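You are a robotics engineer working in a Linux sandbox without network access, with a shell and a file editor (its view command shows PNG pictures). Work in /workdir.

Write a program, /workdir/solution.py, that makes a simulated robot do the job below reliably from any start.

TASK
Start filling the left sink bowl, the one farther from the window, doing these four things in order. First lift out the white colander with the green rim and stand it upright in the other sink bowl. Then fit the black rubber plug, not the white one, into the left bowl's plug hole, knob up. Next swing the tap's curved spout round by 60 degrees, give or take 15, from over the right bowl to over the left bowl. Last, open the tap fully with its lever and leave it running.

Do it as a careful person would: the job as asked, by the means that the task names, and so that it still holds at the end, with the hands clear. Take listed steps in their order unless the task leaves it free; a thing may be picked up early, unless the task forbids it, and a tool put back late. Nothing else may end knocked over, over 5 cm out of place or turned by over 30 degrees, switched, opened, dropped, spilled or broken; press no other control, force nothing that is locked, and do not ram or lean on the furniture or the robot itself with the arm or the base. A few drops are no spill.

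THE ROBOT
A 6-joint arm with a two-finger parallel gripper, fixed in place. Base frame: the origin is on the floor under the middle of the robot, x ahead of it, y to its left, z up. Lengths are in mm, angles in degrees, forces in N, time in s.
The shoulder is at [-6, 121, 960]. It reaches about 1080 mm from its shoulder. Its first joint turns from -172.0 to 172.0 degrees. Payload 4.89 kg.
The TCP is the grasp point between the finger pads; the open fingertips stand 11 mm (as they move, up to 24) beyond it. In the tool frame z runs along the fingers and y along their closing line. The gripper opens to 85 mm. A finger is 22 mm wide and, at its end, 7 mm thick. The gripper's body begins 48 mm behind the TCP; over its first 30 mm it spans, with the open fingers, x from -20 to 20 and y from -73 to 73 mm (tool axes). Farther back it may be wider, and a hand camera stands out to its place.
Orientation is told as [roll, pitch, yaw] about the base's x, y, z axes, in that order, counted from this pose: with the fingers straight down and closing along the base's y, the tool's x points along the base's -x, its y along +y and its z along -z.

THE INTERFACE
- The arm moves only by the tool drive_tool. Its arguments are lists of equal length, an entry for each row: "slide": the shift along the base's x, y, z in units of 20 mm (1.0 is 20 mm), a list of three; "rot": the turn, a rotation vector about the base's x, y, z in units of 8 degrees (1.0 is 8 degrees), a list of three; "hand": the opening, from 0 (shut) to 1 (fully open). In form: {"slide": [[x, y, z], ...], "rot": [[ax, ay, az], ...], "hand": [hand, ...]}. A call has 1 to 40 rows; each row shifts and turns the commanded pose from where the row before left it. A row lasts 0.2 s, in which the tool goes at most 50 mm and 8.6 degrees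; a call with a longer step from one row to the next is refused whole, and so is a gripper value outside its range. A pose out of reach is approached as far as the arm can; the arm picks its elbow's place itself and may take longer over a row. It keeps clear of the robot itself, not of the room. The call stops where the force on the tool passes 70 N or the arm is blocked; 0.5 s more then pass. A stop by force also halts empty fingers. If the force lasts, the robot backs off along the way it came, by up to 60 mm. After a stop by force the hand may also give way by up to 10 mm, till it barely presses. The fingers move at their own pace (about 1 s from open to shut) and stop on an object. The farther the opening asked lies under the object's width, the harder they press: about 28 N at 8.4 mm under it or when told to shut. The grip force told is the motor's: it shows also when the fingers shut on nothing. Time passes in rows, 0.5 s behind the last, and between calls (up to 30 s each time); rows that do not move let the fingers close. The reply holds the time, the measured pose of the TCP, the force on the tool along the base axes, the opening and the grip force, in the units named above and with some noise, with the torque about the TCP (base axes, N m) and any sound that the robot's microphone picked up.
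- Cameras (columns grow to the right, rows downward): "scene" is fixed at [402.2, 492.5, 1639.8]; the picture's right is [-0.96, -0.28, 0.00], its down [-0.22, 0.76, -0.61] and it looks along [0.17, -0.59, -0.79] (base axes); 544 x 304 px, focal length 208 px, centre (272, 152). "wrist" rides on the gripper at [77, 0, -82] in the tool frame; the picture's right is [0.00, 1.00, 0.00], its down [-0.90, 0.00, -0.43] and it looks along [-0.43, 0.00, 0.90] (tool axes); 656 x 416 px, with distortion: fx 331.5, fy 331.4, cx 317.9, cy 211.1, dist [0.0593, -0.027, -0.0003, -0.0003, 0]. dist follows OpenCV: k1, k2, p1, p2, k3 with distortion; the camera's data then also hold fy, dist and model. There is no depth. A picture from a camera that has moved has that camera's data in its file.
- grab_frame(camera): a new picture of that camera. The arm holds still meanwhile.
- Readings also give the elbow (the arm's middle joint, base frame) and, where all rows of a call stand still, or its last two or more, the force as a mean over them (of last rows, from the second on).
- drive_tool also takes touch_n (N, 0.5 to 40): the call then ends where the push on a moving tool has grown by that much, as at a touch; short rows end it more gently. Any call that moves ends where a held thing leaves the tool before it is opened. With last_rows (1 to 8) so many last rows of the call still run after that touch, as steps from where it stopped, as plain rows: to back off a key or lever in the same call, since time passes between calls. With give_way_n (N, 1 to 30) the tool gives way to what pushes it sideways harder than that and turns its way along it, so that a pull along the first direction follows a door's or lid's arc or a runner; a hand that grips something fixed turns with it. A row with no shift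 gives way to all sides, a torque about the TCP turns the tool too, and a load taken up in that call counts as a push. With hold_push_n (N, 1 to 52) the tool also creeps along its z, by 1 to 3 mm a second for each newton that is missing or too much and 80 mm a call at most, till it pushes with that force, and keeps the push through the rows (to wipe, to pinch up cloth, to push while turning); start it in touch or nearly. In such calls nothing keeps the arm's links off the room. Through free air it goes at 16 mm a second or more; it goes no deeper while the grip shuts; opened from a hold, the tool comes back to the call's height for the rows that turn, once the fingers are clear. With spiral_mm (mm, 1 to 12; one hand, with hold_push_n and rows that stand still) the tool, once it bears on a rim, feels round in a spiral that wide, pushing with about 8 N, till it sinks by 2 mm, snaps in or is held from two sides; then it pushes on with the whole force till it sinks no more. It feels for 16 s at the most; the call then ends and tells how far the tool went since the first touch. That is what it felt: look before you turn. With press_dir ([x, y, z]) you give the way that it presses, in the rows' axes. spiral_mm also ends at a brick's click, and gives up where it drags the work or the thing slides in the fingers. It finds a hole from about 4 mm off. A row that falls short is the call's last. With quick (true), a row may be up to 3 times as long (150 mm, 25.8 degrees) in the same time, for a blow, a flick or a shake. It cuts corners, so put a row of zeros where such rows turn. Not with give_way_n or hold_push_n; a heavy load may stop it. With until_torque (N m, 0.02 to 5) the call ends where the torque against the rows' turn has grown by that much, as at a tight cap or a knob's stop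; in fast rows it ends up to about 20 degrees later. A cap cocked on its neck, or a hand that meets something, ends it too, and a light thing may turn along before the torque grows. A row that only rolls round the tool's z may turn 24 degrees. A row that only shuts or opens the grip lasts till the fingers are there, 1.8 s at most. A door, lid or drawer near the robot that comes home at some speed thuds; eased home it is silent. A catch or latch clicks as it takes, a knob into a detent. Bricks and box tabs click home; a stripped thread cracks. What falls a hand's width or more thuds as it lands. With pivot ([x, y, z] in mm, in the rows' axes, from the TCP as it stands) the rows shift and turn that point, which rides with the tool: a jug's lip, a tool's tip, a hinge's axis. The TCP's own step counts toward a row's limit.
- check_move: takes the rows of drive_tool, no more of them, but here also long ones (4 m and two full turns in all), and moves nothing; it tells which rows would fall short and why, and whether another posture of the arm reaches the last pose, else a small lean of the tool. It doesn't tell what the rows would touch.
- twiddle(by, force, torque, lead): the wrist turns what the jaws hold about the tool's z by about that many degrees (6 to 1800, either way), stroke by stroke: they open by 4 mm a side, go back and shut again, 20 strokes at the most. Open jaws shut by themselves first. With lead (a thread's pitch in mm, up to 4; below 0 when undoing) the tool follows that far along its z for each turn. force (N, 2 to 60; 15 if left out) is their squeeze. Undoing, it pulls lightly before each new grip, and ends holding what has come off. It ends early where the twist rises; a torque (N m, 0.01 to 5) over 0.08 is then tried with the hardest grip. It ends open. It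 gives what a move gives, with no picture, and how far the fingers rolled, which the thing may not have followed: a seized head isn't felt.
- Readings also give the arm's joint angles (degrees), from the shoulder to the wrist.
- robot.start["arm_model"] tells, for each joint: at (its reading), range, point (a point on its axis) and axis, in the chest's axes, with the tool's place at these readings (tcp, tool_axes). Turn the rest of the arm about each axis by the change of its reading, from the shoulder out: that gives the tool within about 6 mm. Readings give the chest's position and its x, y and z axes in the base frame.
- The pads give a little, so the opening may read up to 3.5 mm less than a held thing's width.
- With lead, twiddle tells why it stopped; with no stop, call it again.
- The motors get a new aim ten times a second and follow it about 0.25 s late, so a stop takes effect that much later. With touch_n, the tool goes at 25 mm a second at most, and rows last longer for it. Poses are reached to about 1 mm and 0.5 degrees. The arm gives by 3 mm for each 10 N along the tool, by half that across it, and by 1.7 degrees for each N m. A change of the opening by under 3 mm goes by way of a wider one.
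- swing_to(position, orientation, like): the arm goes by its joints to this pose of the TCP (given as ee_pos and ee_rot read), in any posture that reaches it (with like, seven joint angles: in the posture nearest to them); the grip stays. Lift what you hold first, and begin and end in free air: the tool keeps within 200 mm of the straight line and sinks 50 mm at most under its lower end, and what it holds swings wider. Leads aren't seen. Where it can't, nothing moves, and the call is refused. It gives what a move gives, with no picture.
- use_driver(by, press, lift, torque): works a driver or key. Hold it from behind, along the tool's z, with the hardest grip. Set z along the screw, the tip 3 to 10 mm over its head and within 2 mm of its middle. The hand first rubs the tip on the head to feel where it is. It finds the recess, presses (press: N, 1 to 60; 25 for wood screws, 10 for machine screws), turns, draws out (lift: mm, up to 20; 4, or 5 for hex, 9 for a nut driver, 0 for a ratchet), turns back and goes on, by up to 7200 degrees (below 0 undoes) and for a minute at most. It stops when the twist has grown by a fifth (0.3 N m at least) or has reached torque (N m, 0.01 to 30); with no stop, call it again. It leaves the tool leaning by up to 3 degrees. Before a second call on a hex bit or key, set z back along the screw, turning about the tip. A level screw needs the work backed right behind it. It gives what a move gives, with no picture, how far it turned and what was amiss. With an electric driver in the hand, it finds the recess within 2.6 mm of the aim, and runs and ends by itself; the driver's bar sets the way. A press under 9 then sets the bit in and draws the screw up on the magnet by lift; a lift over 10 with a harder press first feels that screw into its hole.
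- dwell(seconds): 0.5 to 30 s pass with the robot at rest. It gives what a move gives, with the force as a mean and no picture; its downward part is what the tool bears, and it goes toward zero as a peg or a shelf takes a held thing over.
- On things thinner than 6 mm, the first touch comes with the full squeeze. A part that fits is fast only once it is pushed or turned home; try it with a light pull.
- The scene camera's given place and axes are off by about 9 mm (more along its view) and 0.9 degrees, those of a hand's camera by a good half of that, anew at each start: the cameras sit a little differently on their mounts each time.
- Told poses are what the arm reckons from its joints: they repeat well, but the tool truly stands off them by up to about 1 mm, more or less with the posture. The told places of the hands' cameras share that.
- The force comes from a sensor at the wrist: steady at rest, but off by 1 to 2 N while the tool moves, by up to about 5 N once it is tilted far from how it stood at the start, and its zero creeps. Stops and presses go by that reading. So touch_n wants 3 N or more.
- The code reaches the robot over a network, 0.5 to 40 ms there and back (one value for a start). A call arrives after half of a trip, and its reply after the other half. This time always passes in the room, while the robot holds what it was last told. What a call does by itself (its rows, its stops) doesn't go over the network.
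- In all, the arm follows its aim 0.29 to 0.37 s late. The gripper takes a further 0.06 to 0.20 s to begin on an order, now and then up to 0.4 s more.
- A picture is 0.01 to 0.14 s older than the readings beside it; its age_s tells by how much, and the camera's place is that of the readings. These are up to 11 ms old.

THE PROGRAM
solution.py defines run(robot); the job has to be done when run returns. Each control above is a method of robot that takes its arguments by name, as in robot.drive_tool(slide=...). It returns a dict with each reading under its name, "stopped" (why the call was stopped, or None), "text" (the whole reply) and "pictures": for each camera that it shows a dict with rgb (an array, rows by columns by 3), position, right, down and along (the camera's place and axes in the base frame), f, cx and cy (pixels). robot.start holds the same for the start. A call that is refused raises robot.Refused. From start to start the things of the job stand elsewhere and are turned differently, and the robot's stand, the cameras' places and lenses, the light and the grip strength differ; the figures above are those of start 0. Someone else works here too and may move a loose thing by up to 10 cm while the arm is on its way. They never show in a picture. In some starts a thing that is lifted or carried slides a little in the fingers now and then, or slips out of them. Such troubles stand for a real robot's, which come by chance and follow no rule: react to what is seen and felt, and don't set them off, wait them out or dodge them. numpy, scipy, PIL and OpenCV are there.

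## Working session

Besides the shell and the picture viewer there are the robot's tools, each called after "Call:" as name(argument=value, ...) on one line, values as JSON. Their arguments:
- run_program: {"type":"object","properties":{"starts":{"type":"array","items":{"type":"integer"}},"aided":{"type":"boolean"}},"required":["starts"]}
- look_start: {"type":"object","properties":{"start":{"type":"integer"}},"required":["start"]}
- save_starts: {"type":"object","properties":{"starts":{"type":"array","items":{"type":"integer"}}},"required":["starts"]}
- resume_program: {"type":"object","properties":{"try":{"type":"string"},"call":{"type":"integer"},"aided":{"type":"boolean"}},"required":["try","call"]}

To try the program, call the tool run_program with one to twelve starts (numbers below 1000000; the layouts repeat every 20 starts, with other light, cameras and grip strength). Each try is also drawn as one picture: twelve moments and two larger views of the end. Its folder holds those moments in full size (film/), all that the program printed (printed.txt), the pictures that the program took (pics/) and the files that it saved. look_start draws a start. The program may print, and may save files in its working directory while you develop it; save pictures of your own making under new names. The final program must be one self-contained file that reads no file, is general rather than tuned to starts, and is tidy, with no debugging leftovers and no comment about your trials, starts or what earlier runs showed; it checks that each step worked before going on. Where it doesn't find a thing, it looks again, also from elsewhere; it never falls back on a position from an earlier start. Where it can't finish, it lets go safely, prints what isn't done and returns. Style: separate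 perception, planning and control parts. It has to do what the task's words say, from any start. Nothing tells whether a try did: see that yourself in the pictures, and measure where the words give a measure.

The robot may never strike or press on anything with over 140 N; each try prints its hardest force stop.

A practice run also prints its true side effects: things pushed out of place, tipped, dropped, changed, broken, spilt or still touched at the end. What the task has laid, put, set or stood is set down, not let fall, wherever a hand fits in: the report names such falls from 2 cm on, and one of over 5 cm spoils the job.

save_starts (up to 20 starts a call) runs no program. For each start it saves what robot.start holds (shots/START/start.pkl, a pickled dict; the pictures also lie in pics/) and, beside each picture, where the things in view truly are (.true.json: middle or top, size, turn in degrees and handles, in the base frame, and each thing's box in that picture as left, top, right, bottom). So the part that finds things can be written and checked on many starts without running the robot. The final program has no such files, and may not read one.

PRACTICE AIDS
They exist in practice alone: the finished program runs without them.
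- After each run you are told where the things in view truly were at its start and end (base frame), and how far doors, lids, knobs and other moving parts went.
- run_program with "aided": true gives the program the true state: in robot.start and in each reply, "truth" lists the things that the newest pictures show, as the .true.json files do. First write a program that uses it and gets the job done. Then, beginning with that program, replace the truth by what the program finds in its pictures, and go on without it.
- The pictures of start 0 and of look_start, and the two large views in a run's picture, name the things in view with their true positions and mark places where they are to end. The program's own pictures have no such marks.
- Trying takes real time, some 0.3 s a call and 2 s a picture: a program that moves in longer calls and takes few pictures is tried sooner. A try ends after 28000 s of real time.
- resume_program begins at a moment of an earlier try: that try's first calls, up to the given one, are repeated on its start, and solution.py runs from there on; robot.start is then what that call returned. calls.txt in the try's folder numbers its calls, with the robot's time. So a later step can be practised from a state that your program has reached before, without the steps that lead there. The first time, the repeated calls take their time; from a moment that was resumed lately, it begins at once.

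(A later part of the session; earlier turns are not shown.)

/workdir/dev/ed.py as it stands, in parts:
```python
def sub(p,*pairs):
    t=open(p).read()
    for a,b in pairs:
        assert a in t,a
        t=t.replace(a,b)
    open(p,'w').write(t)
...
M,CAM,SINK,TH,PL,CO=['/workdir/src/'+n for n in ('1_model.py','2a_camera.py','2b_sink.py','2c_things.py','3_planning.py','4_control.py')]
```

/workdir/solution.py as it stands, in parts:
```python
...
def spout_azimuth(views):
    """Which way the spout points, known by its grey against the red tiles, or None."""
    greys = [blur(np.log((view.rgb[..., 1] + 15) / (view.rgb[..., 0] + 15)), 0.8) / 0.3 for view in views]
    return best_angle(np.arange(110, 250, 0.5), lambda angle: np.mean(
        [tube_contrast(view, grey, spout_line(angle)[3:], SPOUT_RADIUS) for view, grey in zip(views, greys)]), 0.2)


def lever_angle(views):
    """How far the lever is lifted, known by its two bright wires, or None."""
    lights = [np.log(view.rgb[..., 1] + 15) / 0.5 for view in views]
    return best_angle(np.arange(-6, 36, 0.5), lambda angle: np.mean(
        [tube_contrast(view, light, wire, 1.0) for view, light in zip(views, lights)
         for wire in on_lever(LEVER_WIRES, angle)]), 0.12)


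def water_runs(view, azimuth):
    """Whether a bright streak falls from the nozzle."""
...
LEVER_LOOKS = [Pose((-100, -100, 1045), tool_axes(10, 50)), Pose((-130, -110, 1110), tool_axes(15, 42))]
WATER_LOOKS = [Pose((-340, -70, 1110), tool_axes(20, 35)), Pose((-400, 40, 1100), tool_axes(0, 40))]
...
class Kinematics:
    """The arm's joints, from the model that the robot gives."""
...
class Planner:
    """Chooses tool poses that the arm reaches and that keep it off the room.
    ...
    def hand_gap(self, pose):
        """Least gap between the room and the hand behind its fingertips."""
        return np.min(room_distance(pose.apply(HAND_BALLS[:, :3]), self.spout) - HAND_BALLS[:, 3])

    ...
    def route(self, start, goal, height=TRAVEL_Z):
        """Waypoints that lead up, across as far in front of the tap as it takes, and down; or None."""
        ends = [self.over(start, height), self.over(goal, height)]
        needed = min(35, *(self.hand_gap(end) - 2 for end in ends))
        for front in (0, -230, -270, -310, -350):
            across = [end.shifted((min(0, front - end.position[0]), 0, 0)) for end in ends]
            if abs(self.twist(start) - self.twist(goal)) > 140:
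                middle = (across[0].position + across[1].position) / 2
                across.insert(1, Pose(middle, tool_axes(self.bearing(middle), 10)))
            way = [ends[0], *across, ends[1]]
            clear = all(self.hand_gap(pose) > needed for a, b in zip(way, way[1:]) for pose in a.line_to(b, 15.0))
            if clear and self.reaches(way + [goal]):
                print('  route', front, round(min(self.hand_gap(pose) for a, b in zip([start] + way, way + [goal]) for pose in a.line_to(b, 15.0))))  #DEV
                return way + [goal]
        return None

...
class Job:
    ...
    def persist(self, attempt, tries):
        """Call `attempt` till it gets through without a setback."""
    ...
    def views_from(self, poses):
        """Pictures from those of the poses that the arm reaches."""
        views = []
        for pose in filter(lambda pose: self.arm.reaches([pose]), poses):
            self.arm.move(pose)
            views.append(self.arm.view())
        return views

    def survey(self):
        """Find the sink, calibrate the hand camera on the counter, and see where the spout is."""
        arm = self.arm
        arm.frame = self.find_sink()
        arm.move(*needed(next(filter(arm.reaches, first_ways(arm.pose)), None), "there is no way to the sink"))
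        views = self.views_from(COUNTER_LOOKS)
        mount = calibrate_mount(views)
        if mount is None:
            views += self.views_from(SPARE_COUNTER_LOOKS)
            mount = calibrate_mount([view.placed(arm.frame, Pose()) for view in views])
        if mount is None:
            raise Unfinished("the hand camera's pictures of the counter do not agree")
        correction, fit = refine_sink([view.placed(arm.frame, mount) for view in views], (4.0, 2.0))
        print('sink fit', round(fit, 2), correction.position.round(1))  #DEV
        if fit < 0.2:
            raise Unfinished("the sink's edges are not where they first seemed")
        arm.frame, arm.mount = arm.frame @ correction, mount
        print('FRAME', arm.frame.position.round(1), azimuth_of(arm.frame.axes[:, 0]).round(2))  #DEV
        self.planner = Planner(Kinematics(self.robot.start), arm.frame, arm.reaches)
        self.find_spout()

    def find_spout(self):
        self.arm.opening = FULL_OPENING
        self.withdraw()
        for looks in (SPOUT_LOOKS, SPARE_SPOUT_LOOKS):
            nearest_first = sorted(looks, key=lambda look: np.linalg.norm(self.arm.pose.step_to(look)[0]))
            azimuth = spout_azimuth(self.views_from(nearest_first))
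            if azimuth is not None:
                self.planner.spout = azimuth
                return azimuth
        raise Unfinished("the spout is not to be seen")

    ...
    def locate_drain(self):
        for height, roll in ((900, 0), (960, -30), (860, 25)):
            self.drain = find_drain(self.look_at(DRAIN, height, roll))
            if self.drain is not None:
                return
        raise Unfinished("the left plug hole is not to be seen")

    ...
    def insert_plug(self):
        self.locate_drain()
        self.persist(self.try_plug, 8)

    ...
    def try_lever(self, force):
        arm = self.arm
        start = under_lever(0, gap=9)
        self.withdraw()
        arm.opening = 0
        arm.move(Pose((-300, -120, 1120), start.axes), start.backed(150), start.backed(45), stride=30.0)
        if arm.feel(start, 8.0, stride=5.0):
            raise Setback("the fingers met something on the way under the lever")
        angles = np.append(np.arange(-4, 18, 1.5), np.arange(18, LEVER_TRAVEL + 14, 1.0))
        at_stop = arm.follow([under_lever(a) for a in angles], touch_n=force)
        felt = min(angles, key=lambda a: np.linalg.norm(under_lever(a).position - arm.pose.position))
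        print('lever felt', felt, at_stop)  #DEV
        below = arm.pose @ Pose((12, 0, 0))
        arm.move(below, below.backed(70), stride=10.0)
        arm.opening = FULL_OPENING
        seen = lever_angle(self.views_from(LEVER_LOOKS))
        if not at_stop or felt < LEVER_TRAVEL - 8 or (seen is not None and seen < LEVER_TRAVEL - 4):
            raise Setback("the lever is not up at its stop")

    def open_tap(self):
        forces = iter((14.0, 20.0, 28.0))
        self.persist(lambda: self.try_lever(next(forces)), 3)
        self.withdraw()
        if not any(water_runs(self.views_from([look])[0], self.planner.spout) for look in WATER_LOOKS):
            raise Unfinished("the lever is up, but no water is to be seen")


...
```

```bash
cd /workdir && cat src/1_model.py src/2a_camera.py src/2b_sink.py
```

```text
"""Start filling the left sink bowl: move the colander, fit the plug, swing the spout, open the tap.

Lengths are in mm, angles in degrees, forces in N. Once the sink has been found, all work is done
in the sink frame: origin on the floor under the spout's axis, x toward the wall, y to the left.
"""
from dataclasses import dataclass
from itertools import product

import cv2
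import numpy as np
from scipy.ndimage import gaussian_filter1d, map_coordinates
from scipy.optimize import least_squares, minimize
from scipy.spatial.transform import Rotation

# ======================================================================================
# Geometry, and the shapes of the things
# ======================================================================================

UP = np.array([0.0, 0.0, 1.0])
FINGERS_DOWN = np.diag([-1.0, 1.0, -1.0])

COUNTER_Z, COUNTER_FRONT, WALL_X = 900.0, -613.0, 135.0
SINK_FRONT, SINK_LEFT = -448.0, 331.0
BOWL_FLOOR_Z, BOWL_CORNER = 755.0, 78.0
DRAIN = np.array([-154.0, 157.0, 749.0])

RIM_RADIUS, RIM_HEIGHT, FOOT_RADIUS, WALL_SLOPE = 78.6, 82.0, 45.0, 12.0
PLUG_RADIUS, PLUG_EDGE_HEIGHT, KNOB_HEIGHT, KNOB_WIDTH = 33.5, 3.0, 21.5, 20.5
KNOB_GLINT = (KNOB_HEIGHT + 2.5 - PLUG_EDGE_HEIGHT) * UP

SPOUT_RADIUS, SPOUT_SWING = 12.0, 59.0
SPOUT_CURVE = np.array([(4, 1026), (17, 1067), (32, 1097), (53, 1122), (81, 1136), (106, 1139),
                        (126, 1133), (145, 1122), (161, 1109), (170, 1094), (173, 1078),
                        (174, 1062)], float)
LEVER_PIVOT = np.array([-23.6, -7.0, 989.0])
LEVER_AXIS = np.array([-0.953, -0.115, -0.280])
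LEVER_WIRES = np.array([[(-32.9, -24.0, 996.8), (-18.5, -93.9, 977.7)],
                        [(-16.3, -23.5, 1001.7), (-2.4, -92.2, 981.1)]])
LEVER_TRAVEL = 28.0


def unit(vectors):
    return vectors / np.maximum(np.linalg.norm(vectors, axis=-1, keepdims=True), 1e-9)


def turn(axis, angle):
    """Rotation matrix about an axis."""
    return Rotation.from_rotvec(unit(np.asarray(axis, float)) * angle, degrees=True).as_matrix()


def level(azimuth):
    """Horizontal unit vector(s) toward an azimuth."""
    a = np.radians(azimuth)
    return np.stack([np.cos(a), np.sin(a), np.zeros_like(a)], -1)


def azimuth_of(vector):
    return np.degrees(np.arctan2(vector[..., 1], vector[..., 0]))


def wrapped(angle):
    return (angle + 180) % 360 - 180


def tool_axes(heading, tilt=0.0, roll=0.0):
    """Fingers pointing down, raised by `tilt` toward `heading` and rolled about themselves."""
    return turn(UP, heading) @ turn([0, -1, 0], tilt) @ turn(UP, roll) @ FINGERS_DOWN


class Pose:
    """A rigid placement: a position and a matrix whose columns are the axes."""

    def __init__(self, position=(0, 0, 0), axes=np.eye(3)):
        self.position, self.axes = np.array(position, float), np.array(axes, float)

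    def __matmul__(self, other):
        return Pose(self.apply(other.position), self.axes @ other.axes)

    def apply(self, points):
        return np.asarray(points) @ self.axes.T + self.position

    def inverse(self):
        return Pose(-self.position @ self.axes, self.axes.T)

    def shifted(self, offset):
        return Pose(self.position + offset, self.axes)

    def at_height(self, z):
        return Pose([*self.position[:2], z], self.axes)

    def backed(self, distance):
        """This pose drawn back along its own z."""
        return self.shifted(-distance * self.axes[:, 2])

    @property
    def tilt(self):
        """Angle of its z from the vertical."""
        return np.degrees(np.arccos(np.clip(self.axes[2, 2], -1, 1)))

    def levelled(self):
        """This pose turned the shortest way till its z points up."""
        return Pose(self.position, turn(np.cross(self.axes[:, 2], UP), self.tilt) @ self.axes)

    def step_to(self, other):
        """Shift and rotation vector that lead to another pose."""
        return (other.position - self.position,
                Rotation.from_matrix(other.axes @ self.axes.T).as_rotvec(degrees=True))

    def line_to(self, other, stride, turn_stride=8.0):
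        """Evenly spaced poses on the straight way to another one, which is the last."""
        shift, spin = self.step_to(other)
        angle = np.linalg.norm(spin)
        count = int(np.ceil(max(np.linalg.norm(shift) / stride, angle / turn_stride, 1)))
        return [Pose(self.position + shift * k / count, turn(spin, angle * k / count) @ self.axes)
                for k in range(1, count + 1)]


@dataclass
class Bowl:
    """A sink bowl's mouth: a rectangle with round corners."""
    centre: tuple
    half: tuple

    def inset(self, points):
        """How far points lie inside the mouth, seen from above."""
        q = np.abs(np.asarray(points)[..., :2] - self.centre) - self.half + BOWL_CORNER
        return BOWL_CORNER - np.linalg.norm(np.maximum(q, 0), axis=-1) - np.minimum(q.max(-1), 0)

    def outline(self):
        """Points round the mouth and their outward normals."""
        straight = np.append(np.subtract(self.half, BOWL_CORNER), 0)
        points, normals = [], []
        for side in range(0, 360, 90):
            start, end = (np.sign(level(side + d)) * straight for d in (-45.0, 45.0))
            along = np.linspace(start, end, int(np.linalg.norm(end - start) / 12))
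            spokes = level(side + np.r_[np.zeros(len(along)), np.arange(9.0, 90, 9)])
            points.append(np.vstack([along, [end] * 9]) + BOWL_CORNER * spokes)
            normals.append(spokes)
        return np.vstack(points) + [*self.centre, COUNTER_Z], np.vstack(normals)


LEFT_BOWL = Bowl((-190.5, 157.0), (197.0, 142.0))
RIGHT_BOWL = Bowl((-191.5, -150.0), (198.0, 131.0))


def ground_height(points):
    """Height of what lies under points: the counter, a bowl's floor or the room's."""
    in_bowl = np.maximum(LEFT_BOWL.inset(points), RIGHT_BOWL.inset(points)) > 0
    return np.where(in_bowl, BOWL_FLOOR_Z, COUNTER_Z * (points[..., 0] > COUNTER_FRONT))


def spout_line(azimuth):
    """Middle line of the spout when it points toward an azimuth, ending at the nozzle."""
    return np.outer(SPOUT_CURVE[:, 0], level(azimuth)) + np.outer(SPOUT_CURVE[:, 1], UP)


def on_lever(points, angle):
    """Where points of the shut lever are once it is lifted by an angle."""
    return (points - LEVER_PIVOT) @ turn(LEVER_AXIS, angle).T + LEVER_PIVOT


# ======================================================================================
# Perception
# ======================================================================================

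class View:
    """A picture with its camera, placed in a given frame and corrected for its mounting error.

    `opening` is the gap between the fingers for a picture from the hand, and None otherwise.
    """

    def __init__(self, picture, opening, frame=Pose(), mount=Pose()):
        self.picture, self.opening = picture, opening
        self.rgb = np.asarray(picture["rgb"], np.float32)
        self.shade = np.log(self.rgb.mean(-1) + 10)
        self.focal = np.array([picture["f"], picture.get("fy", picture["f"])], float)
        self.middle = np.array([picture["cx"], picture["cy"]], float)
        self.distortion = np.array(picture.get("dist", np.zeros(5)), float)
        axes = np.column_stack([picture["right"], picture["down"], picture["along"]])
        self.told = frame.inverse() @ Pose(picture["position"], Rotation.from_matrix(axes).as_matrix())
        self.pose = self.told @ mount

    def placed(self, frame, mount):
        return View(self.picture, self.opening, frame, mount)

    def project(self, points):
        """Pixels of points; those behind the camera land far outside the picture."""
        q = self.pose.inverse().apply(points)
        x, y = (q[..., i] / np.maximum(q[..., 2], 1.0) for i in (0, 1))
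        k1, k2, p1, p2, k3 = self.distortion
        r2 = np.minimum(x * x + y * y, 2.0)
        gain = 1 + r2 * (k1 + r2 * (k2 + r2 * k3))
        bent = np.stack([x * gain + 2 * p1 * x * y + p2 * (r2 + 2 * x * x),
                         y * gain + 2 * p2 * x * y + p1 * (r2 + 2 * y * y)], -1)
        ahead = (q[..., 2] > 1.0) & (x * x + y * y < 9.0)
        return np.where(ahead[..., None], bent * self.focal + self.middle, -1e4)

    def rays(self, pixels):
        flat = ((np.asarray(pixels, float) - self.middle) / self.focal).reshape(-1, 1, 2)
        flat = cv2.undistortPoints(flat, np.eye(3), self.distortion).reshape(-1, 2)
        return unit(np.column_stack([flat, np.ones(len(flat))])) @ self.pose.axes.T

    def on_plane(self, pixels, point, normal=UP):
        """Where the rays through pixels meet a plane."""
        rays = self.rays(pixels)
        reach = (point - self.pose.position) @ normal / (rays @ normal)
        return self.pose.position + rays * reach[:, None]

    def shows(self, pixels):
        """Whether pixels lie inside the picture and clear of the fingers."""
        height, width = self.shade.shape
        inside = ((pixels > 1) & (pixels < (width - 2, height - 2))).all(-1)
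        if self.opening is None:
            return inside
        x, y = np.moveaxis((pixels - self.middle) / self.focal, -1, 0)
        return inside & ((y < 0.03 + self.opening / 1200) | (np.abs(x) < (self.opening - 20) / 250))

    def top_down(self, grid, image=None):
        """An image (the log brightness if none is given) laid on a grid, and where that is seen."""
        pixels = self.project(grid.points).astype(np.float32)
        laid = cv2.remap(self.shade if image is None else image, pixels[..., 0], pixels[..., 1],
                         cv2.INTER_LINEAR, borderMode=cv2.BORDER_REPLICATE)
        return laid, self.shows(pixels)


class Grid:
    """A level lattice of points; rows run along x and columns along y."""

    def __init__(self, low, high, z, pitch):
        self.low, self.z, self.pitch = np.array(low[:2], float), z, pitch
        x, y = np.meshgrid(*(np.arange(low[i], high[i], pitch) for i in (0, 1)), indexing="ij")
        self.points = np.stack([x, y, np.full(x.shape, z)], -1)

    def cells(self, points):
        return (points[..., :2] - self.low) / self.pitch

    def point(self, cell):
        return np.append(self.low + np.asarray(cell) * self.pitch, self.z)


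def blur(image, sigma):
    return cv2.GaussianBlur(image, (0, 0), sigma)


def sample(image, cells):
    """Values of an image at fractional (row, column) places."""
    return map_coordinates(image, np.moveaxis(cells, -1, 0), order=1, mode="nearest")


def peak(scores):
    """Place, to a fraction of a cell, and value of the highest score."""
    cell = np.array(np.unravel_index(np.argmax(scores), scores.shape))
    place, top = cell.astype(float), scores[tuple(cell)]
    for axis, step in enumerate(np.eye(scores.ndim, dtype=int)):
        if 0 < cell[axis] < scores.shape[axis] - 1:
            before, after = scores[tuple(cell - step)], scores[tuple(cell + step)]
            place[axis] += 0.5 * (after - before) / max(2 * top - before - after, 1e-9)
    return place, float(top)


# ---- The sink ----

def edge_maps(view, grid):
    """Top-down edges: the direction of rising brightness, and that direction with its angle doubled."""
    image, seen = view.top_down(grid)
    gx, gy = np.gradient(blur(image, 1.2))
    size = np.sqrt(gx * gx + gy * gy + 0.03 ** 2)
    gx, gy = gx / size, gy / size
    seen = cv2.erode(seen.astype(np.uint8), np.ones((5, 5), np.uint8))
    return (np.dstack([gx, gy, gx * gx - gy * gy, 2 * gx * gy]) * seen[..., None]).astype(np.float32)


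def sink_outline():
    """Points on the edges of sink and counter, their normals, and whether that side is the brighter."""
    parts = [(*bowl.outline(), False) for bowl in (LEFT_BOWL, RIGHT_BOWL)]
    for start, end, bright in (((SINK_FRONT, -350), (SINK_FRONT, SINK_LEFT), 180.0),
                               ((SINK_FRONT, SINK_LEFT), (SINK_FRONT + 85, SINK_LEFT), 90.0),
                               ((COUNTER_FRONT, -350), (COUNTER_FRONT, SINK_LEFT), 0.0)):
        count = int(np.linalg.norm(np.subtract(end, start)) / 10)
        parts.append((np.linspace([*start, COUNTER_Z], [*end, COUNTER_Z], count),
                      np.tile(level(bright), (count, 1)), True))
    return (np.vstack([p[0] for p in parts]), np.vstack([p[1] for p in parts]),
            np.concatenate([np.full(len(p[0]), p[2]) for p in parts]))


SINK_OUTLINE = sink_outline()


def expected_edges(pose):
    """The sink's edge points at a pose, with the weights that match them against edge maps."""
    points, normals, signed = SINK_OUTLINE
    nx, ny, _ = (normals @ pose.axes.T).T
    weights = np.column_stack([nx * signed, ny * signed, (nx * nx - ny * ny) * ~signed, 2 * nx * ny * ~signed])
    return pose.apply(points), weights / len(points)


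def search_sink(views, colander):
    """Rough pose of the sink that faces the robot and has the colander in its left bowl, or None."""
    half = 95
    grid = Grid(colander - 1200, colander + 1200, COUNTER_Z, 8.0)
    origins = grid.points[half:-half, half:-half]
    maps = sum(edge_maps(view, grid) for view in views)
    maps /= np.maximum(np.linalg.norm(maps[..., :2], axis=-1, keepdims=True), 1)
    best, best_score = None, 0.4
    for yaw in np.arange(0, 360, 2.0):
        axes = turn(UP, yaw)
        possible = (origins @ axes[:, 0] > -COUNTER_FRONT) & (LEFT_BOWL.inset((colander - origins) @ axes) > 40)
        if not possible.any():
            continue
        points, weights = expected_edges(Pose(axes=axes))
        template = np.zeros((2 * half + 1, 2 * half + 1, 4), np.float32)
        np.add.at(template, tuple(np.rint(points[:, :2] / grid.pitch + half).astype(int).T), weights)
        cell, score = peak(cv2.matchTemplate(maps, template, cv2.TM_CCORR) * possible)
        DBG.append((yaw, score))  #DEV
        if score > best_score:
            best, best_score = Pose(grid.point(cell + half), axes).at_height(0), score
    return best


def refine_sink(views, pitches):
    """Correction to the frame that the views are given in, and how well the sink's edges then fit."""
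    middle = Pose(SINK_OUTLINE[0].mean(0))

    def pose_of(x):
        return middle @ Pose([x[0], x[1], 0], turn(UP, x[2] / 6)) @ middle.inverse()

    def misfit(x, grid, maps):
        points, weights = expected_edges(pose_of(x))
        return -sum(sample(maps[..., k], grid.cells(points)) @ weights[:, k] for k in range(4))

    starts, fit = np.mgrid[-42:43:6, -42:43:6, -24:25:6].reshape(3, -1).T, None
    for pitch in pitches:
        grid = Grid((-700, -450), (100, 450), COUNTER_Z, pitch)
        maps = sum(edge_maps(view, grid) for view in views)
        maps /= np.maximum(sum(view.shows(view.project(grid.points)) for view in views), 1)[..., None]
        x = starts[np.argmin([misfit(start, grid, maps) for start in starts])]
        simplex = x + pitch * np.vstack([np.zeros(3), np.eye(3)])
        fit = minimize(misfit, x, (grid, maps), "Nelder-Mead", options={"initial_simplex": simplex, "xatol": 0.05})
        starts = [fit.x]
    return pose_of(fit.x), -fit.fun


# ---- The hand camera's mounting ----

def counter_texture(view, grid):
    """The counter's fine speckle seen from above, and where there is any."""
    image, seen = view.top_down(grid)
    if seen.any():
        seen &= blur(image, 2) > np.median(image[seen]) - 0.7
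    return blur(image, 1) - blur(image, 5), seen


def match_texture(first, second, grid, reach, half=15):
    """Pairs of points at which two top-down textures show the same patch."""
    usable = cv2.erode((first[1] & second[1]).astype(np.uint8), np.ones((2 * half + 7,) * 2, np.uint8))
    wide = half + reach
    pairs = []
    for row in range(wide, usable.shape[0] - wide, 14):
        for col in range(wide, usable.shape[1] - wide, 18):
            if not usable[row, col]:
                continue
            patch = first[0][row - half:row + half + 1, col - half:col + half + 1]
            window = second[0][row - wide:row + wide + 1, col - wide:col + wide + 1]
            cell, score = peak(cv2.matchTemplate(window, patch, cv2.TM_CCOEFF_NORMED))
            if score > 0.6 and np.abs(cell - reach).max() < reach - 1:
                pairs.append([grid.point((row, col)), grid.point(cell - reach + (row, col))])
    return np.reshape(pairs, (-1, 2, 3))


def calibrate_mount(views):
    """The hand camera's offset from its told place that makes all views of the counter agree, or None."""
    def mount_of(x):
        return Pose(x[:3], turn(x[3:], np.linalg.norm(x[3:])))

    def gaps(x, matches):
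        for view in views:
            view.pose = view.told @ mount_of(x)
        return np.vstack([a.on_plane(at_a, COUNTER_Z * UP) - b.on_plane(at_b, COUNTER_Z * UP)
                          for a, at_a, b, at_b in matches])[:, :2]

    def residuals(x, matches):
        return np.append(gaps(x, matches), 0.5 * x / (6, 6, 6, 0.6, 0.6, 0.6))

    x, agreeing = np.zeros(6), 0
    for reach in (36, 6):
        grid = Grid((COUNTER_FRONT + 8 - reach, -150), (SINK_FRONT - 8 + reach, 500), COUNTER_Z, 1.0)
        textures = [counter_texture(view, grid) for view in views]
        matches = []
        for i, j in zip(*np.triu_indices(len(views), 1)):
            pairs = match_texture(textures[i], textures[j], grid, reach)
            if len(pairs) >= 5:
                matches.append((views[i], views[i].project(pairs[:, 0]), views[j], views[j].project(pairs[:, 1])))
        if len(matches) < 4:
            return None
        for loss, scale in (("soft_l1", 0.5), ("cauchy", 0.4)):
            x = least_squares(residuals, x, loss=loss, f_scale=scale, args=(matches,)).x
        agreeing = np.sum(np.linalg.norm(gaps(x, matches), axis=1) < 0.8)
        print('mount', x.round(2), agreeing, [len(m[1]) for m in matches], np.median(np.abs(gaps(x, matches))).round(2))  #DEV
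    return mount_of(x) if agreeing >= 60 else None
```

```bash
cd /workdir && cat src/2c_things.py; cat dev/build.py dev/ed.py dev/wrap.py
```

```text
# ---- Round things: their pose has the circle's middle as origin and z toward the upper side ----

SPOKES = level(np.arange(0, 360, 3.0))


def circle_misses(pose, radius, eye, rays):
    """Angles (in radians) by which rays from a point pass a circle, with a sign for the side."""
    sights = unit(pose.apply(radius * SPOKES) - eye)
    nearest = np.argmax(rays @ sights.T, axis=1)
    tangents = np.cross(UP, SPOKES[nearest]) @ pose.axes.T
    across = np.sum(sights[nearest] * unit(np.cross(rays, tangents)), axis=1)
    direct = np.linalg.norm(rays - sights[nearest], axis=1)
    spacing = np.linalg.norm(sights[nearest] - sights[nearest - 1], axis=1)
    return np.sign(across) * np.maximum(np.abs(across), direct - 0.6 * spacing)


def fit_circle(sightings, radius, width, guess, leeway, pivot=None):
    """Fit a circle to (view, pixels) pairs; gives its pose and the share of pixels within `width` of it.

    `leeway` is how far it may be expected off the guess, along and about the axes of `pivot`
    (its own, if none is given).
    """
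    pivot, leeway = pivot or guess, np.array(leeway, float)
    bundles = [(view.pose.position, view.rays(pixels)) for view, pixels in sightings]

    def pose_of(x):
        return pivot @ Pose(x[:3], turn(x[3:], np.linalg.norm(x[3:]))) @ pivot.inverse() @ guess

    def misses(x):
        pose = pose_of(x)
        return np.concatenate([circle_misses(pose, radius, eye, rays) * np.linalg.norm(guess.position - eye)
                               for eye, rays in bundles]) / width

    def residuals(x):
        miss = misses(x)
        return np.append(np.sign(miss) * np.sqrt(np.log1p(miss * miss)), x / leeway)

    x = least_squares(residuals, np.zeros(6), x_scale=leeway, max_nfev=40).x
    return pose_of(x), np.mean(np.abs(misses(x)) < 1)


def ring_kernel(grid, radius, width):
    """Weights that average over a ring, and the ring's outward directions."""
    half = int((radius + 3 * width) / grid.pitch)
    offsets = np.moveaxis(np.mgrid[-half:half + 1, -half:half + 1], 0, -1) * grid.pitch
    weights = np.exp(-0.5 * ((np.linalg.norm(offsets, axis=-1) - radius) / width) ** 2)
    return weights / weights.sum(), unit(offsets)


def ring_mean(image, grid, radius, width):
    return cv2.filter2D(image.astype(np.float32), -1, ring_kernel(grid, radius, width)[0])


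# ---- The colander ----

def greenness(view):
    """How strongly each pixel has the rim's blue-green, with the colour cast taken out."""
    red, green, blue = np.moveaxis(np.log(blur(view.rgb, 0.6) + 15), -1, 0)
    green, blue = (c - red - np.clip(np.median(c - red), -0.1, 0.3) for c in (green, blue))
    return np.minimum(np.minimum(green, 2 * blue), 4 * green - 3 * blue).astype(np.float32)


def spot_colander(views):
    """Rough middle of a green ring that stands level at a bowl's depth, or None."""
    grid = Grid((-1300, -1300), (1300, 1300), BOWL_FLOOR_Z + RIM_HEIGHT, 4.0)
    best, best_score = None, 0.2
    for view in views:
        green, seen = view.top_down(grid, greenness(view))
        green = np.clip(green / 0.2, 0, 1) * seen
        beside = ring_mean(green, grid, RIM_RADIUS - 28, 6) + ring_mean(green, grid, RIM_RADIUS + 28, 6)
        cell, score = peak(ring_mean(green, grid, RIM_RADIUS, 3) - beside)
        DBG.append(('col', score))  #DEV
        if score > best_score:
            best, best_score = grid.point(cell), score
    return best


def rim_pixels(view, shortest):
    """Pixels along the middle of green bands, at least `shortest` times as long as the longest, or None."""
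    green = greenness(view)
    mask = (green > max(0.16, 0.4 * np.percentile(green, 99.9))).astype(np.uint8)
    mask = cv2.morphologyEx(mask, cv2.MORPH_CLOSE, np.ones((3, 3), np.uint8))
    _, labels, stats, _ = cv2.connectedComponentsWithStats(cv2.dilate(mask, np.ones((5, 5), np.uint8)))
    spans = np.append(0, np.hypot(stats[1:, 2], stats[1:, 3]))
    depth = cv2.distanceTransform(mask & (spans > max(50, shortest * spans.max()))[labels], cv2.DIST_L2, 5)
    cells = np.argwhere((depth > 0) & (depth > cv2.dilate(depth, np.ones((7, 7), np.uint8)) - 0.8))
    cells = cells[np.minimum(cells, depth.shape - cells).min(1) > depth[tuple(cells.T)] + 2]
    return cells[np.linspace(0, len(cells) - 1, 250).astype(int), ::-1] if len(cells) > 80 else None


def rim_guesses(view, pixels):
    """Poses, tipped every way, at about the distance that the rim's size in the picture tells."""
    rays = view.rays(pixels)
    a, b = np.unravel_index(np.argmin(rays @ rays.T), (len(rays),) * 2)
    centre = view.pose.position + unit(rays[a] + rays[b]) * 2 * RIM_RADIUS / np.linalg.norm(rays[a] - rays[b])
    return [Pose(centre)] + [Pose(centre, turn(level(float(way)), 60)) for way in range(0, 360, 60)]


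def fit_rim(views, guess=None, leeway=(40, 40, 40, 30, 30, 1), pivot=None):
    """Pose of the colander's rim in these views, or None."""
    sightings = [(view, rim_pixels(view, 0.2 if guess else 0.7)) for view in views]
    if any(pixels is None for _, pixels in sightings):
        return None
    best, best_share = None, 0.7
    for start in [guess] if guess else rim_guesses(*sightings[-1]):
        pose, share = fit_circle(sightings, RIM_RADIUS, 3.0, start, leeway, pivot)
        print('  rim', pose.position.round(1), round(pose.tilt, 1), round(share, 2))  #DEV
        if share > best_share:
            best, best_share = pose, share + 0.03
        if best_share > 1:
            break
    return best


# ---- The plug and its hole ----

def dark_discs(view, grid, darker):
    """How well a disc of the plug's size, `darker` in log brightness than its ground, fits at each cell."""
    image, _ = view.top_down(grid)
    edges = edge_maps(view, grid)
    weights, outward = ring_kernel(grid, PLUG_RADIUS + 0.5, 1.5)
    roundness = sum(cv2.filter2D(edges[..., k], -1, weights * outward[..., k]) for k in (0, 1))
    contrast = ring_mean(image, grid, PLUG_RADIUS + 9, 2) - ring_mean(image, grid, PLUG_RADIUS - 8, 2)
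    return roundness * (contrast > darker)


def spot_plug(view):
    """Rough pose of the black plug, lying on the counter or in a bowl, or None."""
    best, best_score = None, 0.5
    for z, darker in ((COUNTER_Z, 0.5), (BOWL_FLOOR_Z, 0.2)):
        grid = Grid((COUNTER_FRONT - 40, -600), (60, 750), z + PLUG_EDGE_HEIGHT, 2.0)
        cell, score = peak(dark_discs(view, grid, darker) * (ground_height(grid.points) == z))
        print('  spot plug', grid.point(cell).round(1), round(score, 2))  #DEV
        if score > best_score:
            best, best_score = Pose(grid.point(cell)), score
    return best


def plug_edge_pixels(view, pose, reach):
    """Pixels near a supposed edge of the plug at which its black gives way to the ground."""
    radii = PLUG_RADIUS + np.arange(-reach - 2, reach + 2, 0.25)
    pixels = view.project(pose.apply(SPOKES[:, None] * radii[:, None]))
    profiles = sample(blur(view.shade, 1.0), pixels[..., ::-1])
    slopes = gaussian_filter1d(profiles, 2, axis=1, order=1)
    rubber = np.median(profiles[:, :8])
    from_black = np.exp(-np.maximum(profiles[:, :-16] - rubber - 0.15, 0) / 0.2)
    strength = slopes[:, 8:-8] * from_black
    found = [peak(row) for row in strength]
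    edge = view.project(pose.apply(SPOKES * np.array([radii[8] + 0.25 * place for place, _ in found])))
    return edge[view.shows(edge) & (strength.max(1) > 0.008)]


def fit_plug(views, guess, leeway, pivot=None, reach=6.0):
    """Pose of the plug's edge in these views, or None."""
    pose, share = guess, 0
    for window in (reach, 4.0, 2.5):
        sightings = [(view, plug_edge_pixels(view, pose, window)) for view in views]
        if min(len(pixels) for _, pixels in sightings) < 30:
            return None
        pose, share = fit_circle(sightings, PLUG_RADIUS, 0.4 * window, guess, leeway, pivot)
    print('  plug', pose.position.round(1), round(pose.tilt, 1), round(share, 2), [len(p) for _, p in sightings])  #DEV
    return pose if share > 0.75 else None


def knob_ray(view, near):
    """Direction in which the camera sees the shiny knob against the black rubber, or None."""
    grid = Grid(near - 25, near + 25, near[2], 0.5)
    image, _ = view.top_down(grid)
    shiny = np.clip((blur(image, 1) - np.percentile(image, 20)) / 0.5, 0, 1)
    fits = ring_mean(shiny, grid, KNOB_WIDTH / 2 - 2, 1.2) - ring_mean(shiny, grid, KNOB_WIDTH / 2 + 3, 1.2)
    cell, score = peak(fits[20:-20, 20:-20])
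    print('  knob', grid.point(cell + 20).round(1), round(score, 2))  #DEV
    return unit(grid.point(cell + 20) - view.pose.position) if score > 0.35 else None


def find_knob(views, near):
    """Middle of the plug's knob close to a point, or None; its height is told only by several views."""
    rays = [knob_ray(view, near) for view in views]
    if any(ray is None for ray in rays):
        return None
    weights = [np.eye(3) - np.outer(ray, ray) for ray in rays] + [1e-3 * np.outer(UP, UP)]
    points = [view.pose.position for view in views] + [near]
    return np.linalg.solve(sum(weights), sum(weight @ point for weight, point in zip(weights, points)))


def locate_plug(views, guess, leeway):
    """Pose of a plug that lies near a guess, by its edge where that shows and else by its knob, or None."""
    plug = fit_plug(views, guess, leeway)
    if plug is None:
        knob = find_knob(views, guess.apply(KNOB_GLINT))
        plug = None if knob is None else guess.shifted(knob - guess.apply(KNOB_GLINT))
    return plug


def tumbled_plug(views, rough):
    """Pose of a plug near a rough pose that leans on its edge or lies on its knob, or None."""
    def misfit(disc):
        return sum(np.abs(circle_misses(disc, PLUG_RADIUS, view.pose.position,
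                                        view.rays(plug_edge_pixels(view, disc, 4.0)))).mean() for view in views)

    sight = views[0].pose.position - rough.position
    centre = rough.position + sight * KNOB_HEIGHT / sight[2]
    guesses = [Pose(centre)] + [Pose(centre, turn(level(way), 40)) for way in np.arange(0, 360, 45.0)]
    fits = [fit_plug(views, guess, (10, 10, 10, 20, 20, 1), reach=10.0) for guess in guesses]
    disc = min(filter(None, fits), key=misfit, default=None)
    if disc is None or find_knob(views, disc.apply(KNOB_GLINT)) is not None:
        return disc
    return disc @ Pose(axes=turn([1, 0, 0], 180))


def measure_plug(views, rough):
    """Pose of a plug that lies near a rough pose, whichever way up, or None."""
    rough = spot_plug(views[0]) or rough
    plug = locate_plug(views, rough, (10, 10, 6, 4, 4, 1))
    if plug is not None and plug.tilt < 8 and abs(plug.position[2] - rough.position[2]) < 9:
        return Pose(plug.position).at_height(rough.position[2])
    return tumbled_plug(views, rough) or plug


def find_drain(view):
    """Middle of the left plug hole, known by its strainer's nine holes, or None."""
    grid, half = Grid(DRAIN - 50, DRAIN + 50, DRAIN[2], 0.5), 54
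    template = np.ones((2 * half + 1,) * 2, np.float32)
    for hole in np.vstack([20 * level(np.arange(0, 360, 45.0)), np.zeros(3)]):
        cv2.circle(template, np.rint(half + hole[:2] / grid.pitch).astype(int).tolist(), 8, 0, -1)
    image, _ = view.top_down(grid)
    cell, score = peak(cv2.matchTemplate(image - blur(image, 14), blur(template, 1.5), cv2.TM_CCOEFF_NORMED))
    print('  drain', grid.point(cell + half).round(1), round(score, 2))  #DEV
    return grid.point(cell + half) if score > 0.45 else None


# ---- The tap ----

def resampled(line, count):
    along = np.append(0, np.cumsum(np.linalg.norm(np.diff(line, axis=0), axis=1)))
    return np.column_stack([np.interp(np.linspace(0, along[-1], count), along, c) for c in line.T])


def tube_sides(view, line):
    """Points along a tube's middle line, and the directions across it as the camera sees it."""
    points = resampled(line, 60)
    return points, unit(np.cross(np.gradient(points, axis=0), points - view.pose.position))


def tube_contrast(view, image, line, radius):
    """By how much an image stands out on a tube against what is just beside it, from -1 to 1."""
    points, across = tube_sides(view, line)
    offsets = np.array([-radius - 3.5, -0.65 * radius, 0, 0.65 * radius, radius + 3.5])
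    pixels = view.project(points[:, None] + across[:, None] * offsets[:, None])
    values = sample(image, pixels[..., ::-1])
    steps = np.minimum(values[:, [1, 3]], values[:, [2]]) - values[:, [0, 4]]
    return np.mean(np.tanh(steps) * view.shows(pixels).all(1, keepdims=True))


def best_angle(angles, score_at, least):
    """The angle with the highest score, or None if that is under `least`."""
    scores = np.array([score_at(angle) for angle in angles])
    place, score = peak(scores)
    angle = np.interp(place[0], np.arange(len(angles)), angles)
    print('  angle', round(angle, 1), round(score, 2), 'next', scores[np.abs(angles - angle) > 8].max().round(2))  #DEV
    return angle if score > least else None


def spout_azimuth(views):
    """Which way the spout points, known by its grey against the red tiles, or None."""
    greys = [blur(np.log((view.rgb[..., 1] + 15) / (view.rgb[..., 0] + 15)), 0.8) / 0.3 for view in views]
    return best_angle(np.arange(110, 250, 0.5), lambda angle: np.mean(
        [tube_contrast(view, grey, spout_line(angle)[3:], SPOUT_RADIUS) for view, grey in zip(views, greys)]), 0.2)


def lever_angle(views):
    """How far the lever is lifted, known by its two bright wires, or None."""
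    lights = [np.log(view.rgb[..., 1] + 15) / 0.5 for view in views]
    return best_angle(np.arange(-6, 36, 0.5), lambda angle: np.mean(
        [tube_contrast(view, light, wire, 1.0) for view, light in zip(views, lights)
         for wire in on_lever(LEVER_WIRES, angle)]), 0.12)


def water_runs(view, azimuth):
    """Whether a bright streak falls from the nozzle."""
    nozzle = spout_line(azimuth)[-1]
    points, across = tube_sides(view, np.array([nozzle - 25 * UP, nozzle - 190 * UP]))
    pixels = view.project(points[:, None] + across[:, None] * np.arange(-24.0, 25)[:, None])
    rows = sample(view.shade, pixels[..., ::-1])[view.shows(pixels).all(1)]
    ridge = rows[:, 12:-12] - np.maximum(rows[:, :-24], rows[:, 24:])
    if len(rows): print('  water', len(rows), np.median(ridge, axis=0).max().round(2))  #DEV
    return len(rows) > 10 and np.median(ridge, axis=0).max() > 0.15


import glob,sys
def source(dev=True):
    t=''.join(open(f).read() for f in sorted(glob.glob('/workdir/src/*.py')))
    if not dev: t=''.join(l for l in t.splitlines(True) if '#DEV' not in l)
    return t
if __name__=='__main__':
    if sys.argv[1:]==['final']: open('/workdir/solution.py','w').write(source(False))
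    else: open('/workdir/solution.py','w').write(source()+'\nDBG=[]\n'+''.join(open(f).read() for f in sys.argv[1:]))
def sub(p,*pairs):
    t=open(p).read()
    for a,b in pairs:
        assert a in t,a
        t=t.replace(a,b)
    open(p,'w').write(t)
def between(p,a,b,new):
    t=open(p).read();i=t.index(a);j=t.index(b,i);open(p,'w').write(t[:i]+new+t[j:])
M,CAM,SINK,TH,PL,CO=['/workdir/src/'+n for n in ('1_model.py','2a_camera.py','2b_sink.py','2c_things.py','3_planning.py','4_control.py')]


import pickle, traceback, time
_run = run
class _Spy:
    def __init__(s, r):
        s.r = r; s.start = r.start; s.Refused = r.Refused; s.pics = []; s.last = r.start; s.n = 0
    def job(s): return [d for d in DBG if isinstance(d, Job)][-1]
    def tr(s, r):
        f = s.job().arm.frame.inverse(); out = []
        for t in r.get('truth') or []:
            if t['name'] in ('colander', 'sink plug'):
                out.append('%s %s t%s' % (t['name'][-4:], f.apply(t['centre']).round().astype(int).tolist(), t.get('tilt')))
                if len(out) < 3 and 'ee_pos' in r and s.job().arm.opening == 0 and np.linalg.norm(np.subtract(t['centre'], r['ee_pos'])) < 130:
                    T = Pose(r['ee_pos'], Rotation.from_euler('xyz', r['ee_rot'], degrees=True).as_matrix() @ FINGERS_DOWN)
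                    out[-1] += ' HELD%s' % T.inverse().apply(t['centre']).round().astype(int).tolist()
        return ' '.join(out[:2])
    def drive_tool(s, **k):
        r = s.last = s.r.drive_tool(**k); a = s.job().arm
        p = a.frame.inverse().apply(r['ee_pos'])
        extra = [l for l in r['text'].split('\n') if not l.startswith(('t:', 'ee_', 'contact', 'ft_', 'grip', 'finger', 'joint', 'elbow', 'chest', 'mean'))]
        print('    > t%.0f n%d' % (r['t'], len(k['hand'])), {a: b for a, b in k.items() if a not in ('slide', 'rot', 'hand')} or '', p.round(1).tolist(), 'F', r['contact_force'], 'w', r['grip_width'], 'el', r['joint angles'][3], s.tr(r), ' | '.join(extra).split('; the commanded')[0][:250])
        return r
    def grab_frame(s, camera):
        r = s.r.grab_frame(camera=camera); a = s.job().arm
        p = dict(r['pictures'][camera]); p['png'] = cv2.imencode('.png', p.pop('rgb'))[1]
        p.update(cam=camera, width=a.width, frame=(a.frame.position, a.frame.axes), mount=(a.mount.position, a.mount.axes), tool=(a.pose.position, a.pose.axes), truth=r.get('truth'), by=[f.name for f in traceback.extract_stack()][-6:-2])
        print('    # pic', len(s.pics), p['by'][-2:], s.tr(r)); s.pics.append(p)
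        return r
    def __getattr__(s, n): return getattr(s.r, n)
def run(robot):
    np.set_printoptions(suppress=True)
    spy = _Spy(robot); t = time.process_time()
    try: _run(spy)
    finally:
        pickle.dump(spy.pics, open('pics.pkl', 'wb')); print('cpu', round(time.process_time() - t))
        open('log.txt', 'w').write(''.join(_LOG))
import builtins, io
_LOG = []
def print(*a):
    s = io.StringIO(); builtins.print(*a, file=s); s = s.getvalue(); _LOG.append(s)
    if s.startswith(('Setback', 'Stopped', 'Done: open')): builtins.print(s, end='')
```

```bash
cd /workdir/dev && cat > e9.py <<'EOF'
from ed import *
sub(CO,
("""        if not any(water_runs(self.views_from([look])[0], self.planner.spout) for look in WATER_LOOKS):
""","""        views = (view for look in WATER_LOOKS for view in self.views_from([look]))
        if not any(water_runs(view, self.planner.spout) for view in views):
"""),
("""        self.locate_drain()
        self.persist""","""        self.persist(self.locate_drain, 2)
        self.persist"""),
("""            azimuth = spout_azimuth(self.views_from(nearest_first))
""","""            views = self.views_from(nearest_first)
            azimuth = spout_azimuth(views) if views else None
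"""),
("""        seen = lever_angle(self.views_from(LEVER_LOOKS))
""","""        views = self.views_from(LEVER_LOOKS)
        seen = lever_angle(views) if views else None
"""),
("""        self.planner = Planner(Kinematics(self.robot.start), arm.frame, arm.reaches)
        self.find_spout()
""","""        self.planner = Planner(Kinematics(self.robot.start), arm.frame, arm.reaches)
        self.persist(self.find_spout, 2)
"""))
sub(PL,("""        needed = min(35, *(self.hand_gap(end) - 2 for end in ends))""","""        least = min(35, *(self.hand_gap(end) - 2 for end in ends))"""),
("self.hand_gap(pose) > needed for","self.hand_gap(pose) > least for"))
EOF
python3 e9.py && cd .. && python3 dev/build.py final && python3 -c "import ast;ast.parse(open('solution.py').read())" && grep -n "DBG\|#DEV" solution.py; awk 'length>120{print FILENAME": "FNR": "length}' solution.py; wc -l solution.py
```

```text
1437 solution.py
```

Call:
run_program(starts=[311,318])

```text
start 311: the program ran to its end; ended at 200 s after 180 calls; force stops 0; side effects: none; picture: runs/028_start311/film.png
truly, at the start (base frame, mm): colander middle [724.0, -300.0, 797.0], turned -135.0 degrees; right sink bowl top [524.0, -518.0, 755.0], turned -135.0 degrees; sink plug middle [426.0, -75.0, 913.0], turned -133.0 degrees; left plug hole top [763.0, -321.0, 749.0], turned -135.0 degrees; tap spout middle [684.0, -530.0, 1091.0], turned to 62.0 degrees (shut 0.0, open 62.0); tap lever middle [730.0, -539.0, 994.0], turned to -0.0 degrees (shut 0.0, open 28.0); sink plug middle [316.0, -264.0, 913.0], turned -135.0 degrees
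truly, at the end (base frame, mm): colander middle [517.0, -507.0, 797.0], turned -138.0 degrees; right sink bowl top [524.0, -518.0, 755.0], turned -135.0 degrees; sink plug middle [764.0, -321.0, 762.0], turned -139.0 degrees; left plug hole top [763.0, -321.0, 749.0], turned -135.0 degrees; tap spout middle [729.0, -469.0, 1091.0], turned to 4.1 degrees (shut 0.0, open 62.0); tap lever middle [731.0, -535.0, 1000.0], turned to 28.0 degrees (shut 0.0, open 28.0); sink plug middle [316.0, -264.0, 913.0], turned -135.0 degrees; white plate middle [460.0, -725.0, 999.0], turned -128.0 degrees
truly, parts that move: tap spout turns from 0 (shut) to 62 (open) degrees: 62 at the start, 4.1 to 62 on the way, 4.1 at the end; tap lever turns from 0 (shut) to 28 (open) degrees: -0 at the start, -0 to 28 on the way, 28 at the end; disinfectant pump slides from 0 (shut) to 9 (open) mm: -0 at the start, -0 to -0 on the way, -0 at the end
Done: find the sink
Done: stand the colander in the right bowl
Setback: the plug is no longer where it was
Done: fit the black plug
Done: swing the spout over the left bowl
Done: open the tap

start 318: the program ran to its end; ended at 197 s after 163 calls; force stops 0; side effects: none; picture: runs/028_start318/film.png
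truly, at the start (base frame, mm): colander middle [350.0, -724.0, 797.0], turned 180.0 degrees; right sink bowl top [54.0, -737.0, 755.0], turned 180.0 degrees; sink plug middle [331.0, -382.0, 913.0], turned -121.0 degrees; left plug hole top [363.0, -767.0, 749.0], turned 180.0 degrees; tap spout middle [158.0, -859.0, 1091.0], turned to 62.0 degrees (shut 0.0, open 62.0); tap lever middle [184.0, -898.0, 994.0], turned to -0.0 degrees (shut 0.0, open 28.0); sink plug middle [-36.0, -410.0, 913.0], turned 180.0 degrees
truly, at the end (base frame, mm): colander middle [57.0, -726.0, 797.0], turned -179.0 degrees; right sink bowl top [54.0, -737.0, 755.0], turned 180.0 degrees; sink plug middle [361.0, -767.0, 762.0], turned -135.0 degrees; left plug hole top [363.0, -767.0, 749.0], turned 180.0 degrees; tap spout middle [235.0, -848.0, 1091.0], turned to 2.9 degrees (shut 0.0, open 62.0); tap lever middle [188.0, -895.0, 1000.0], turned to 28.0 degrees (shut 0.0, open 28.0); sink plug middle [-36.0, -410.0, 913.0], turned 180.0 degrees; white plate middle [-138.0, -838.0, 999.0], turned -173.0 degrees
truly, parts that move: tap spout turns from 0 (shut) to 62 (open) degrees: 62 at the start, 2.9 to 62 on the way, 2.9 at the end; tap lever turns from 0 (shut) to 28 (open) degrees: -0 at the start, -0 to 28 on the way, 28 at the end; disinfectant pump slides from 0 (shut) to 9 (open) mm: -0 at the start, -0 to -0 on the way, -0 at the end
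Done: find the sink
Done: stand the colander in the right bowl
Done: fit the black plug
Setback: a move ended early: out of reach
Done: swing the spout over the left bowl
Done: open the tap
```

```bash
cd /workdir && ls runs/028_start318; tail -50 runs/028_start318/calls.txt | cut -c1-260
```

```text
calls.txt
film
film.png
pics
printed.txt
solution.py
114 110.5 s drive_tool
115 127.7 s drive_tool
116 129.7 s drive_tool
117 131.3 s drive_tool
118 131.3 s grab_frame
119 131.3 s check_move
120 131.4 s check_move
121 131.4 s check_move
122 136.6 s drive_tool
123 136.6 s grab_frame
124 140.0 s drive_tool
125 142.6 s drive_tool
126 143.8 s drive_tool
127 143.8 s check_move
128 146.3 s drive_tool
129 146.3 s grab_frame
130 146.4 s check_move
131 148.2 s drive_tool
132 148.2 s grab_frame
133 148.3 s check_move
134 148.3 s check_move
135 148.3 s check_move
136 150.9 s drive_tool
137 153.5 s drive_tool
138 155.7 s drive_tool
139 164.1 s drive_tool
140 165.8 s drive_tool
141 167.6 s drive_tool
142 169.6 s drive_tool
143 169.6 s check_move
144 171.4 s drive_tool
145 171.4 s grab_frame
146 171.4 s check_move
147 173.2 s drive_tool
148 173.2 s grab_frame
149 174.6 s drive_tool
150 177.9 s drive_tool
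151 180.3 s drive_tool
152 187.9 s drive_tool
153 190.5 s drive_tool
154 190.5 s check_move
155 191.5 s drive_tool
156 191.5 s grab_frame
157 191.5 s check_move
158 192.9 s drive_tool
159 192.9 s grab_frame
160 195.4 s drive_tool
161 195.4 s check_move
162 196.6 s drive_tool
163 196.6 s grab_frame
```

View /workdir/runs/028_start318/film.png

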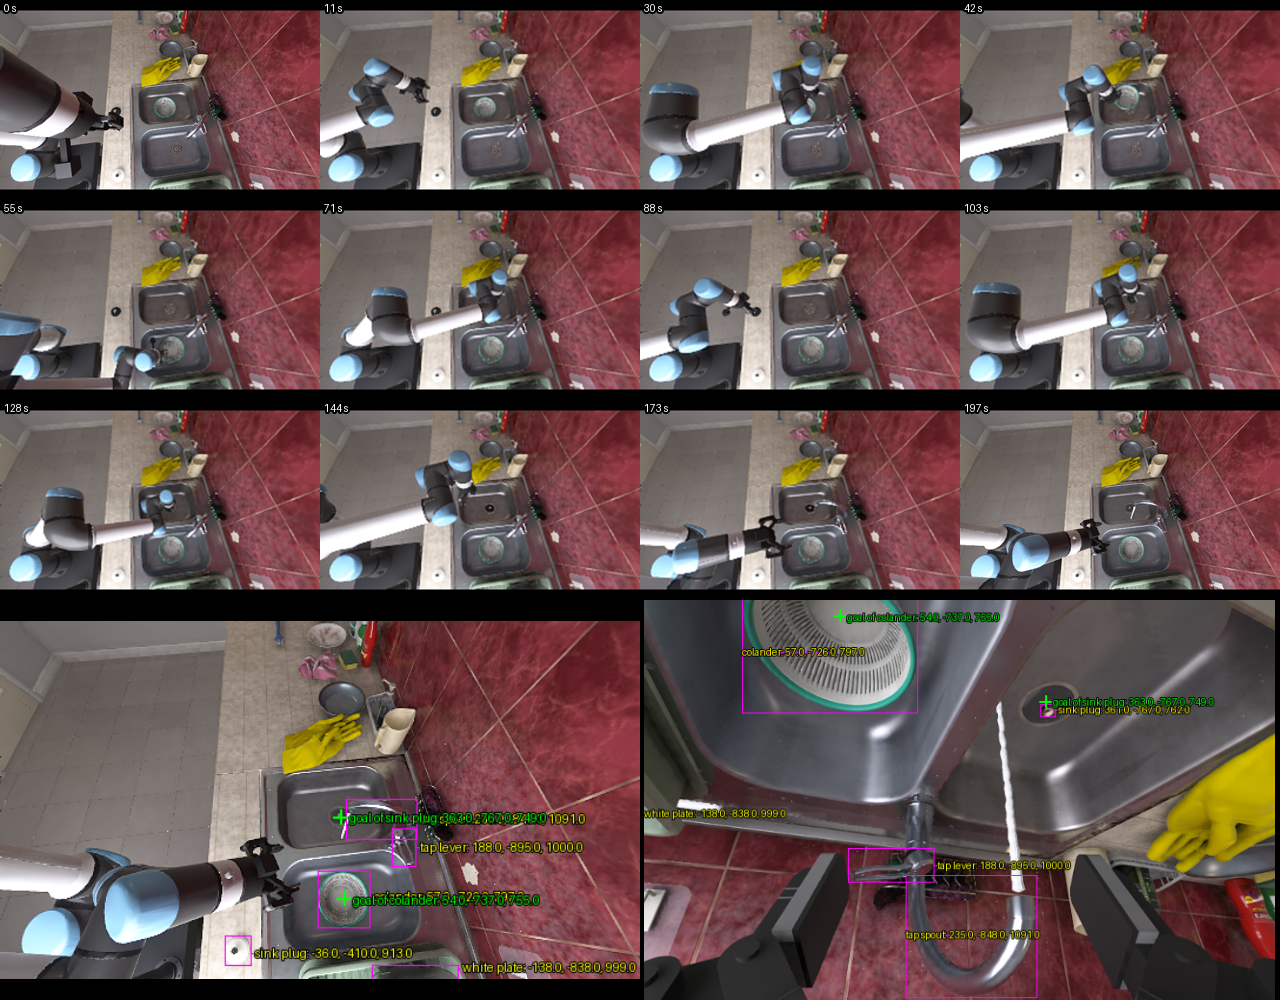

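```bash
cd /workdir && cp solution.py dev/final_v2.py && python3 dev/build.py dev/wrap.py && cat dev/log.sh
```

```text
#!/bin/bash
# log.sh run from to [drop-pattern]
sed -n "/$2/,/$3/p" /workdir/runs/$1/log.txt | sed -E "s/${4:-XXX} \[[^]]*\] t[0-9]* ?//; s/(# pic [0-9]+) \[[^]]*\]/\1/; s/the force on the tool changed by as much as was asked/TOUCH/; s/'//g; s/, /,/g; s/^ +//" | grep -v '^chosen [0-4]\.' | cut -c1-260
```

Call:
run_program(starts=[318], aided=true)

```text
start 318: the program ran to its end; ended at 185 s after 162 calls; force stops 0; side effects: none; picture: runs/029_start318/film.png
truly, at the start (base frame, mm): colander middle [350.0, -724.0, 797.0], turned 180.0 degrees; right sink bowl top [54.0, -737.0, 755.0], turned 180.0 degrees; sink plug middle [331.0, -382.0, 913.0], turned -121.0 degrees; left plug hole top [363.0, -767.0, 749.0], turned 180.0 degrees; tap spout middle [158.0, -859.0, 1091.0], turned to 62.0 degrees (shut 0.0, open 62.0); tap lever middle [184.0, -898.0, 994.0], turned to -0.0 degrees (shut 0.0, open 28.0); sink plug middle [-36.0, -410.0, 913.0], turned 180.0 degrees
truly, at the end (base frame, mm): colander middle [56.0, -725.0, 797.0], turned -176.0 degrees; right sink bowl top [54.0, -737.0, 755.0], turned 180.0 degrees; sink plug middle [362.0, -766.0, 763.0], turned -138.0 degrees; left plug hole top [363.0, -767.0, 749.0], turned 180.0 degrees; tap spout middle [235.0, -848.0, 1091.0], turned to 3.1 degrees (shut 0.0, open 62.0); tap lever middle [188.0, -895.0, 1000.0], turned to 28.0 degrees (shut 0.0, open 28.0); sink plug middle [-36.0, -410.0, 913.0], turned 180.0 degrees; white plate middle [-138.0, -838.0, 999.0], turned -173.0 degrees
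truly, parts that move: tap spout turns from 0 (shut) to 62 (open) degrees: 62 at the start, 3.1 to 62 on the way, 3.1 at the end; tap lever turns from 0 (shut) to 28 (open) degrees: -0 at the start, -0 to 28 on the way, 28 at the end; disinfectant pump slides from 0 (shut) to 9 (open) mm: -0 at the start, -0 to -0 on the way, -0 at the end
Done: open the tap
```

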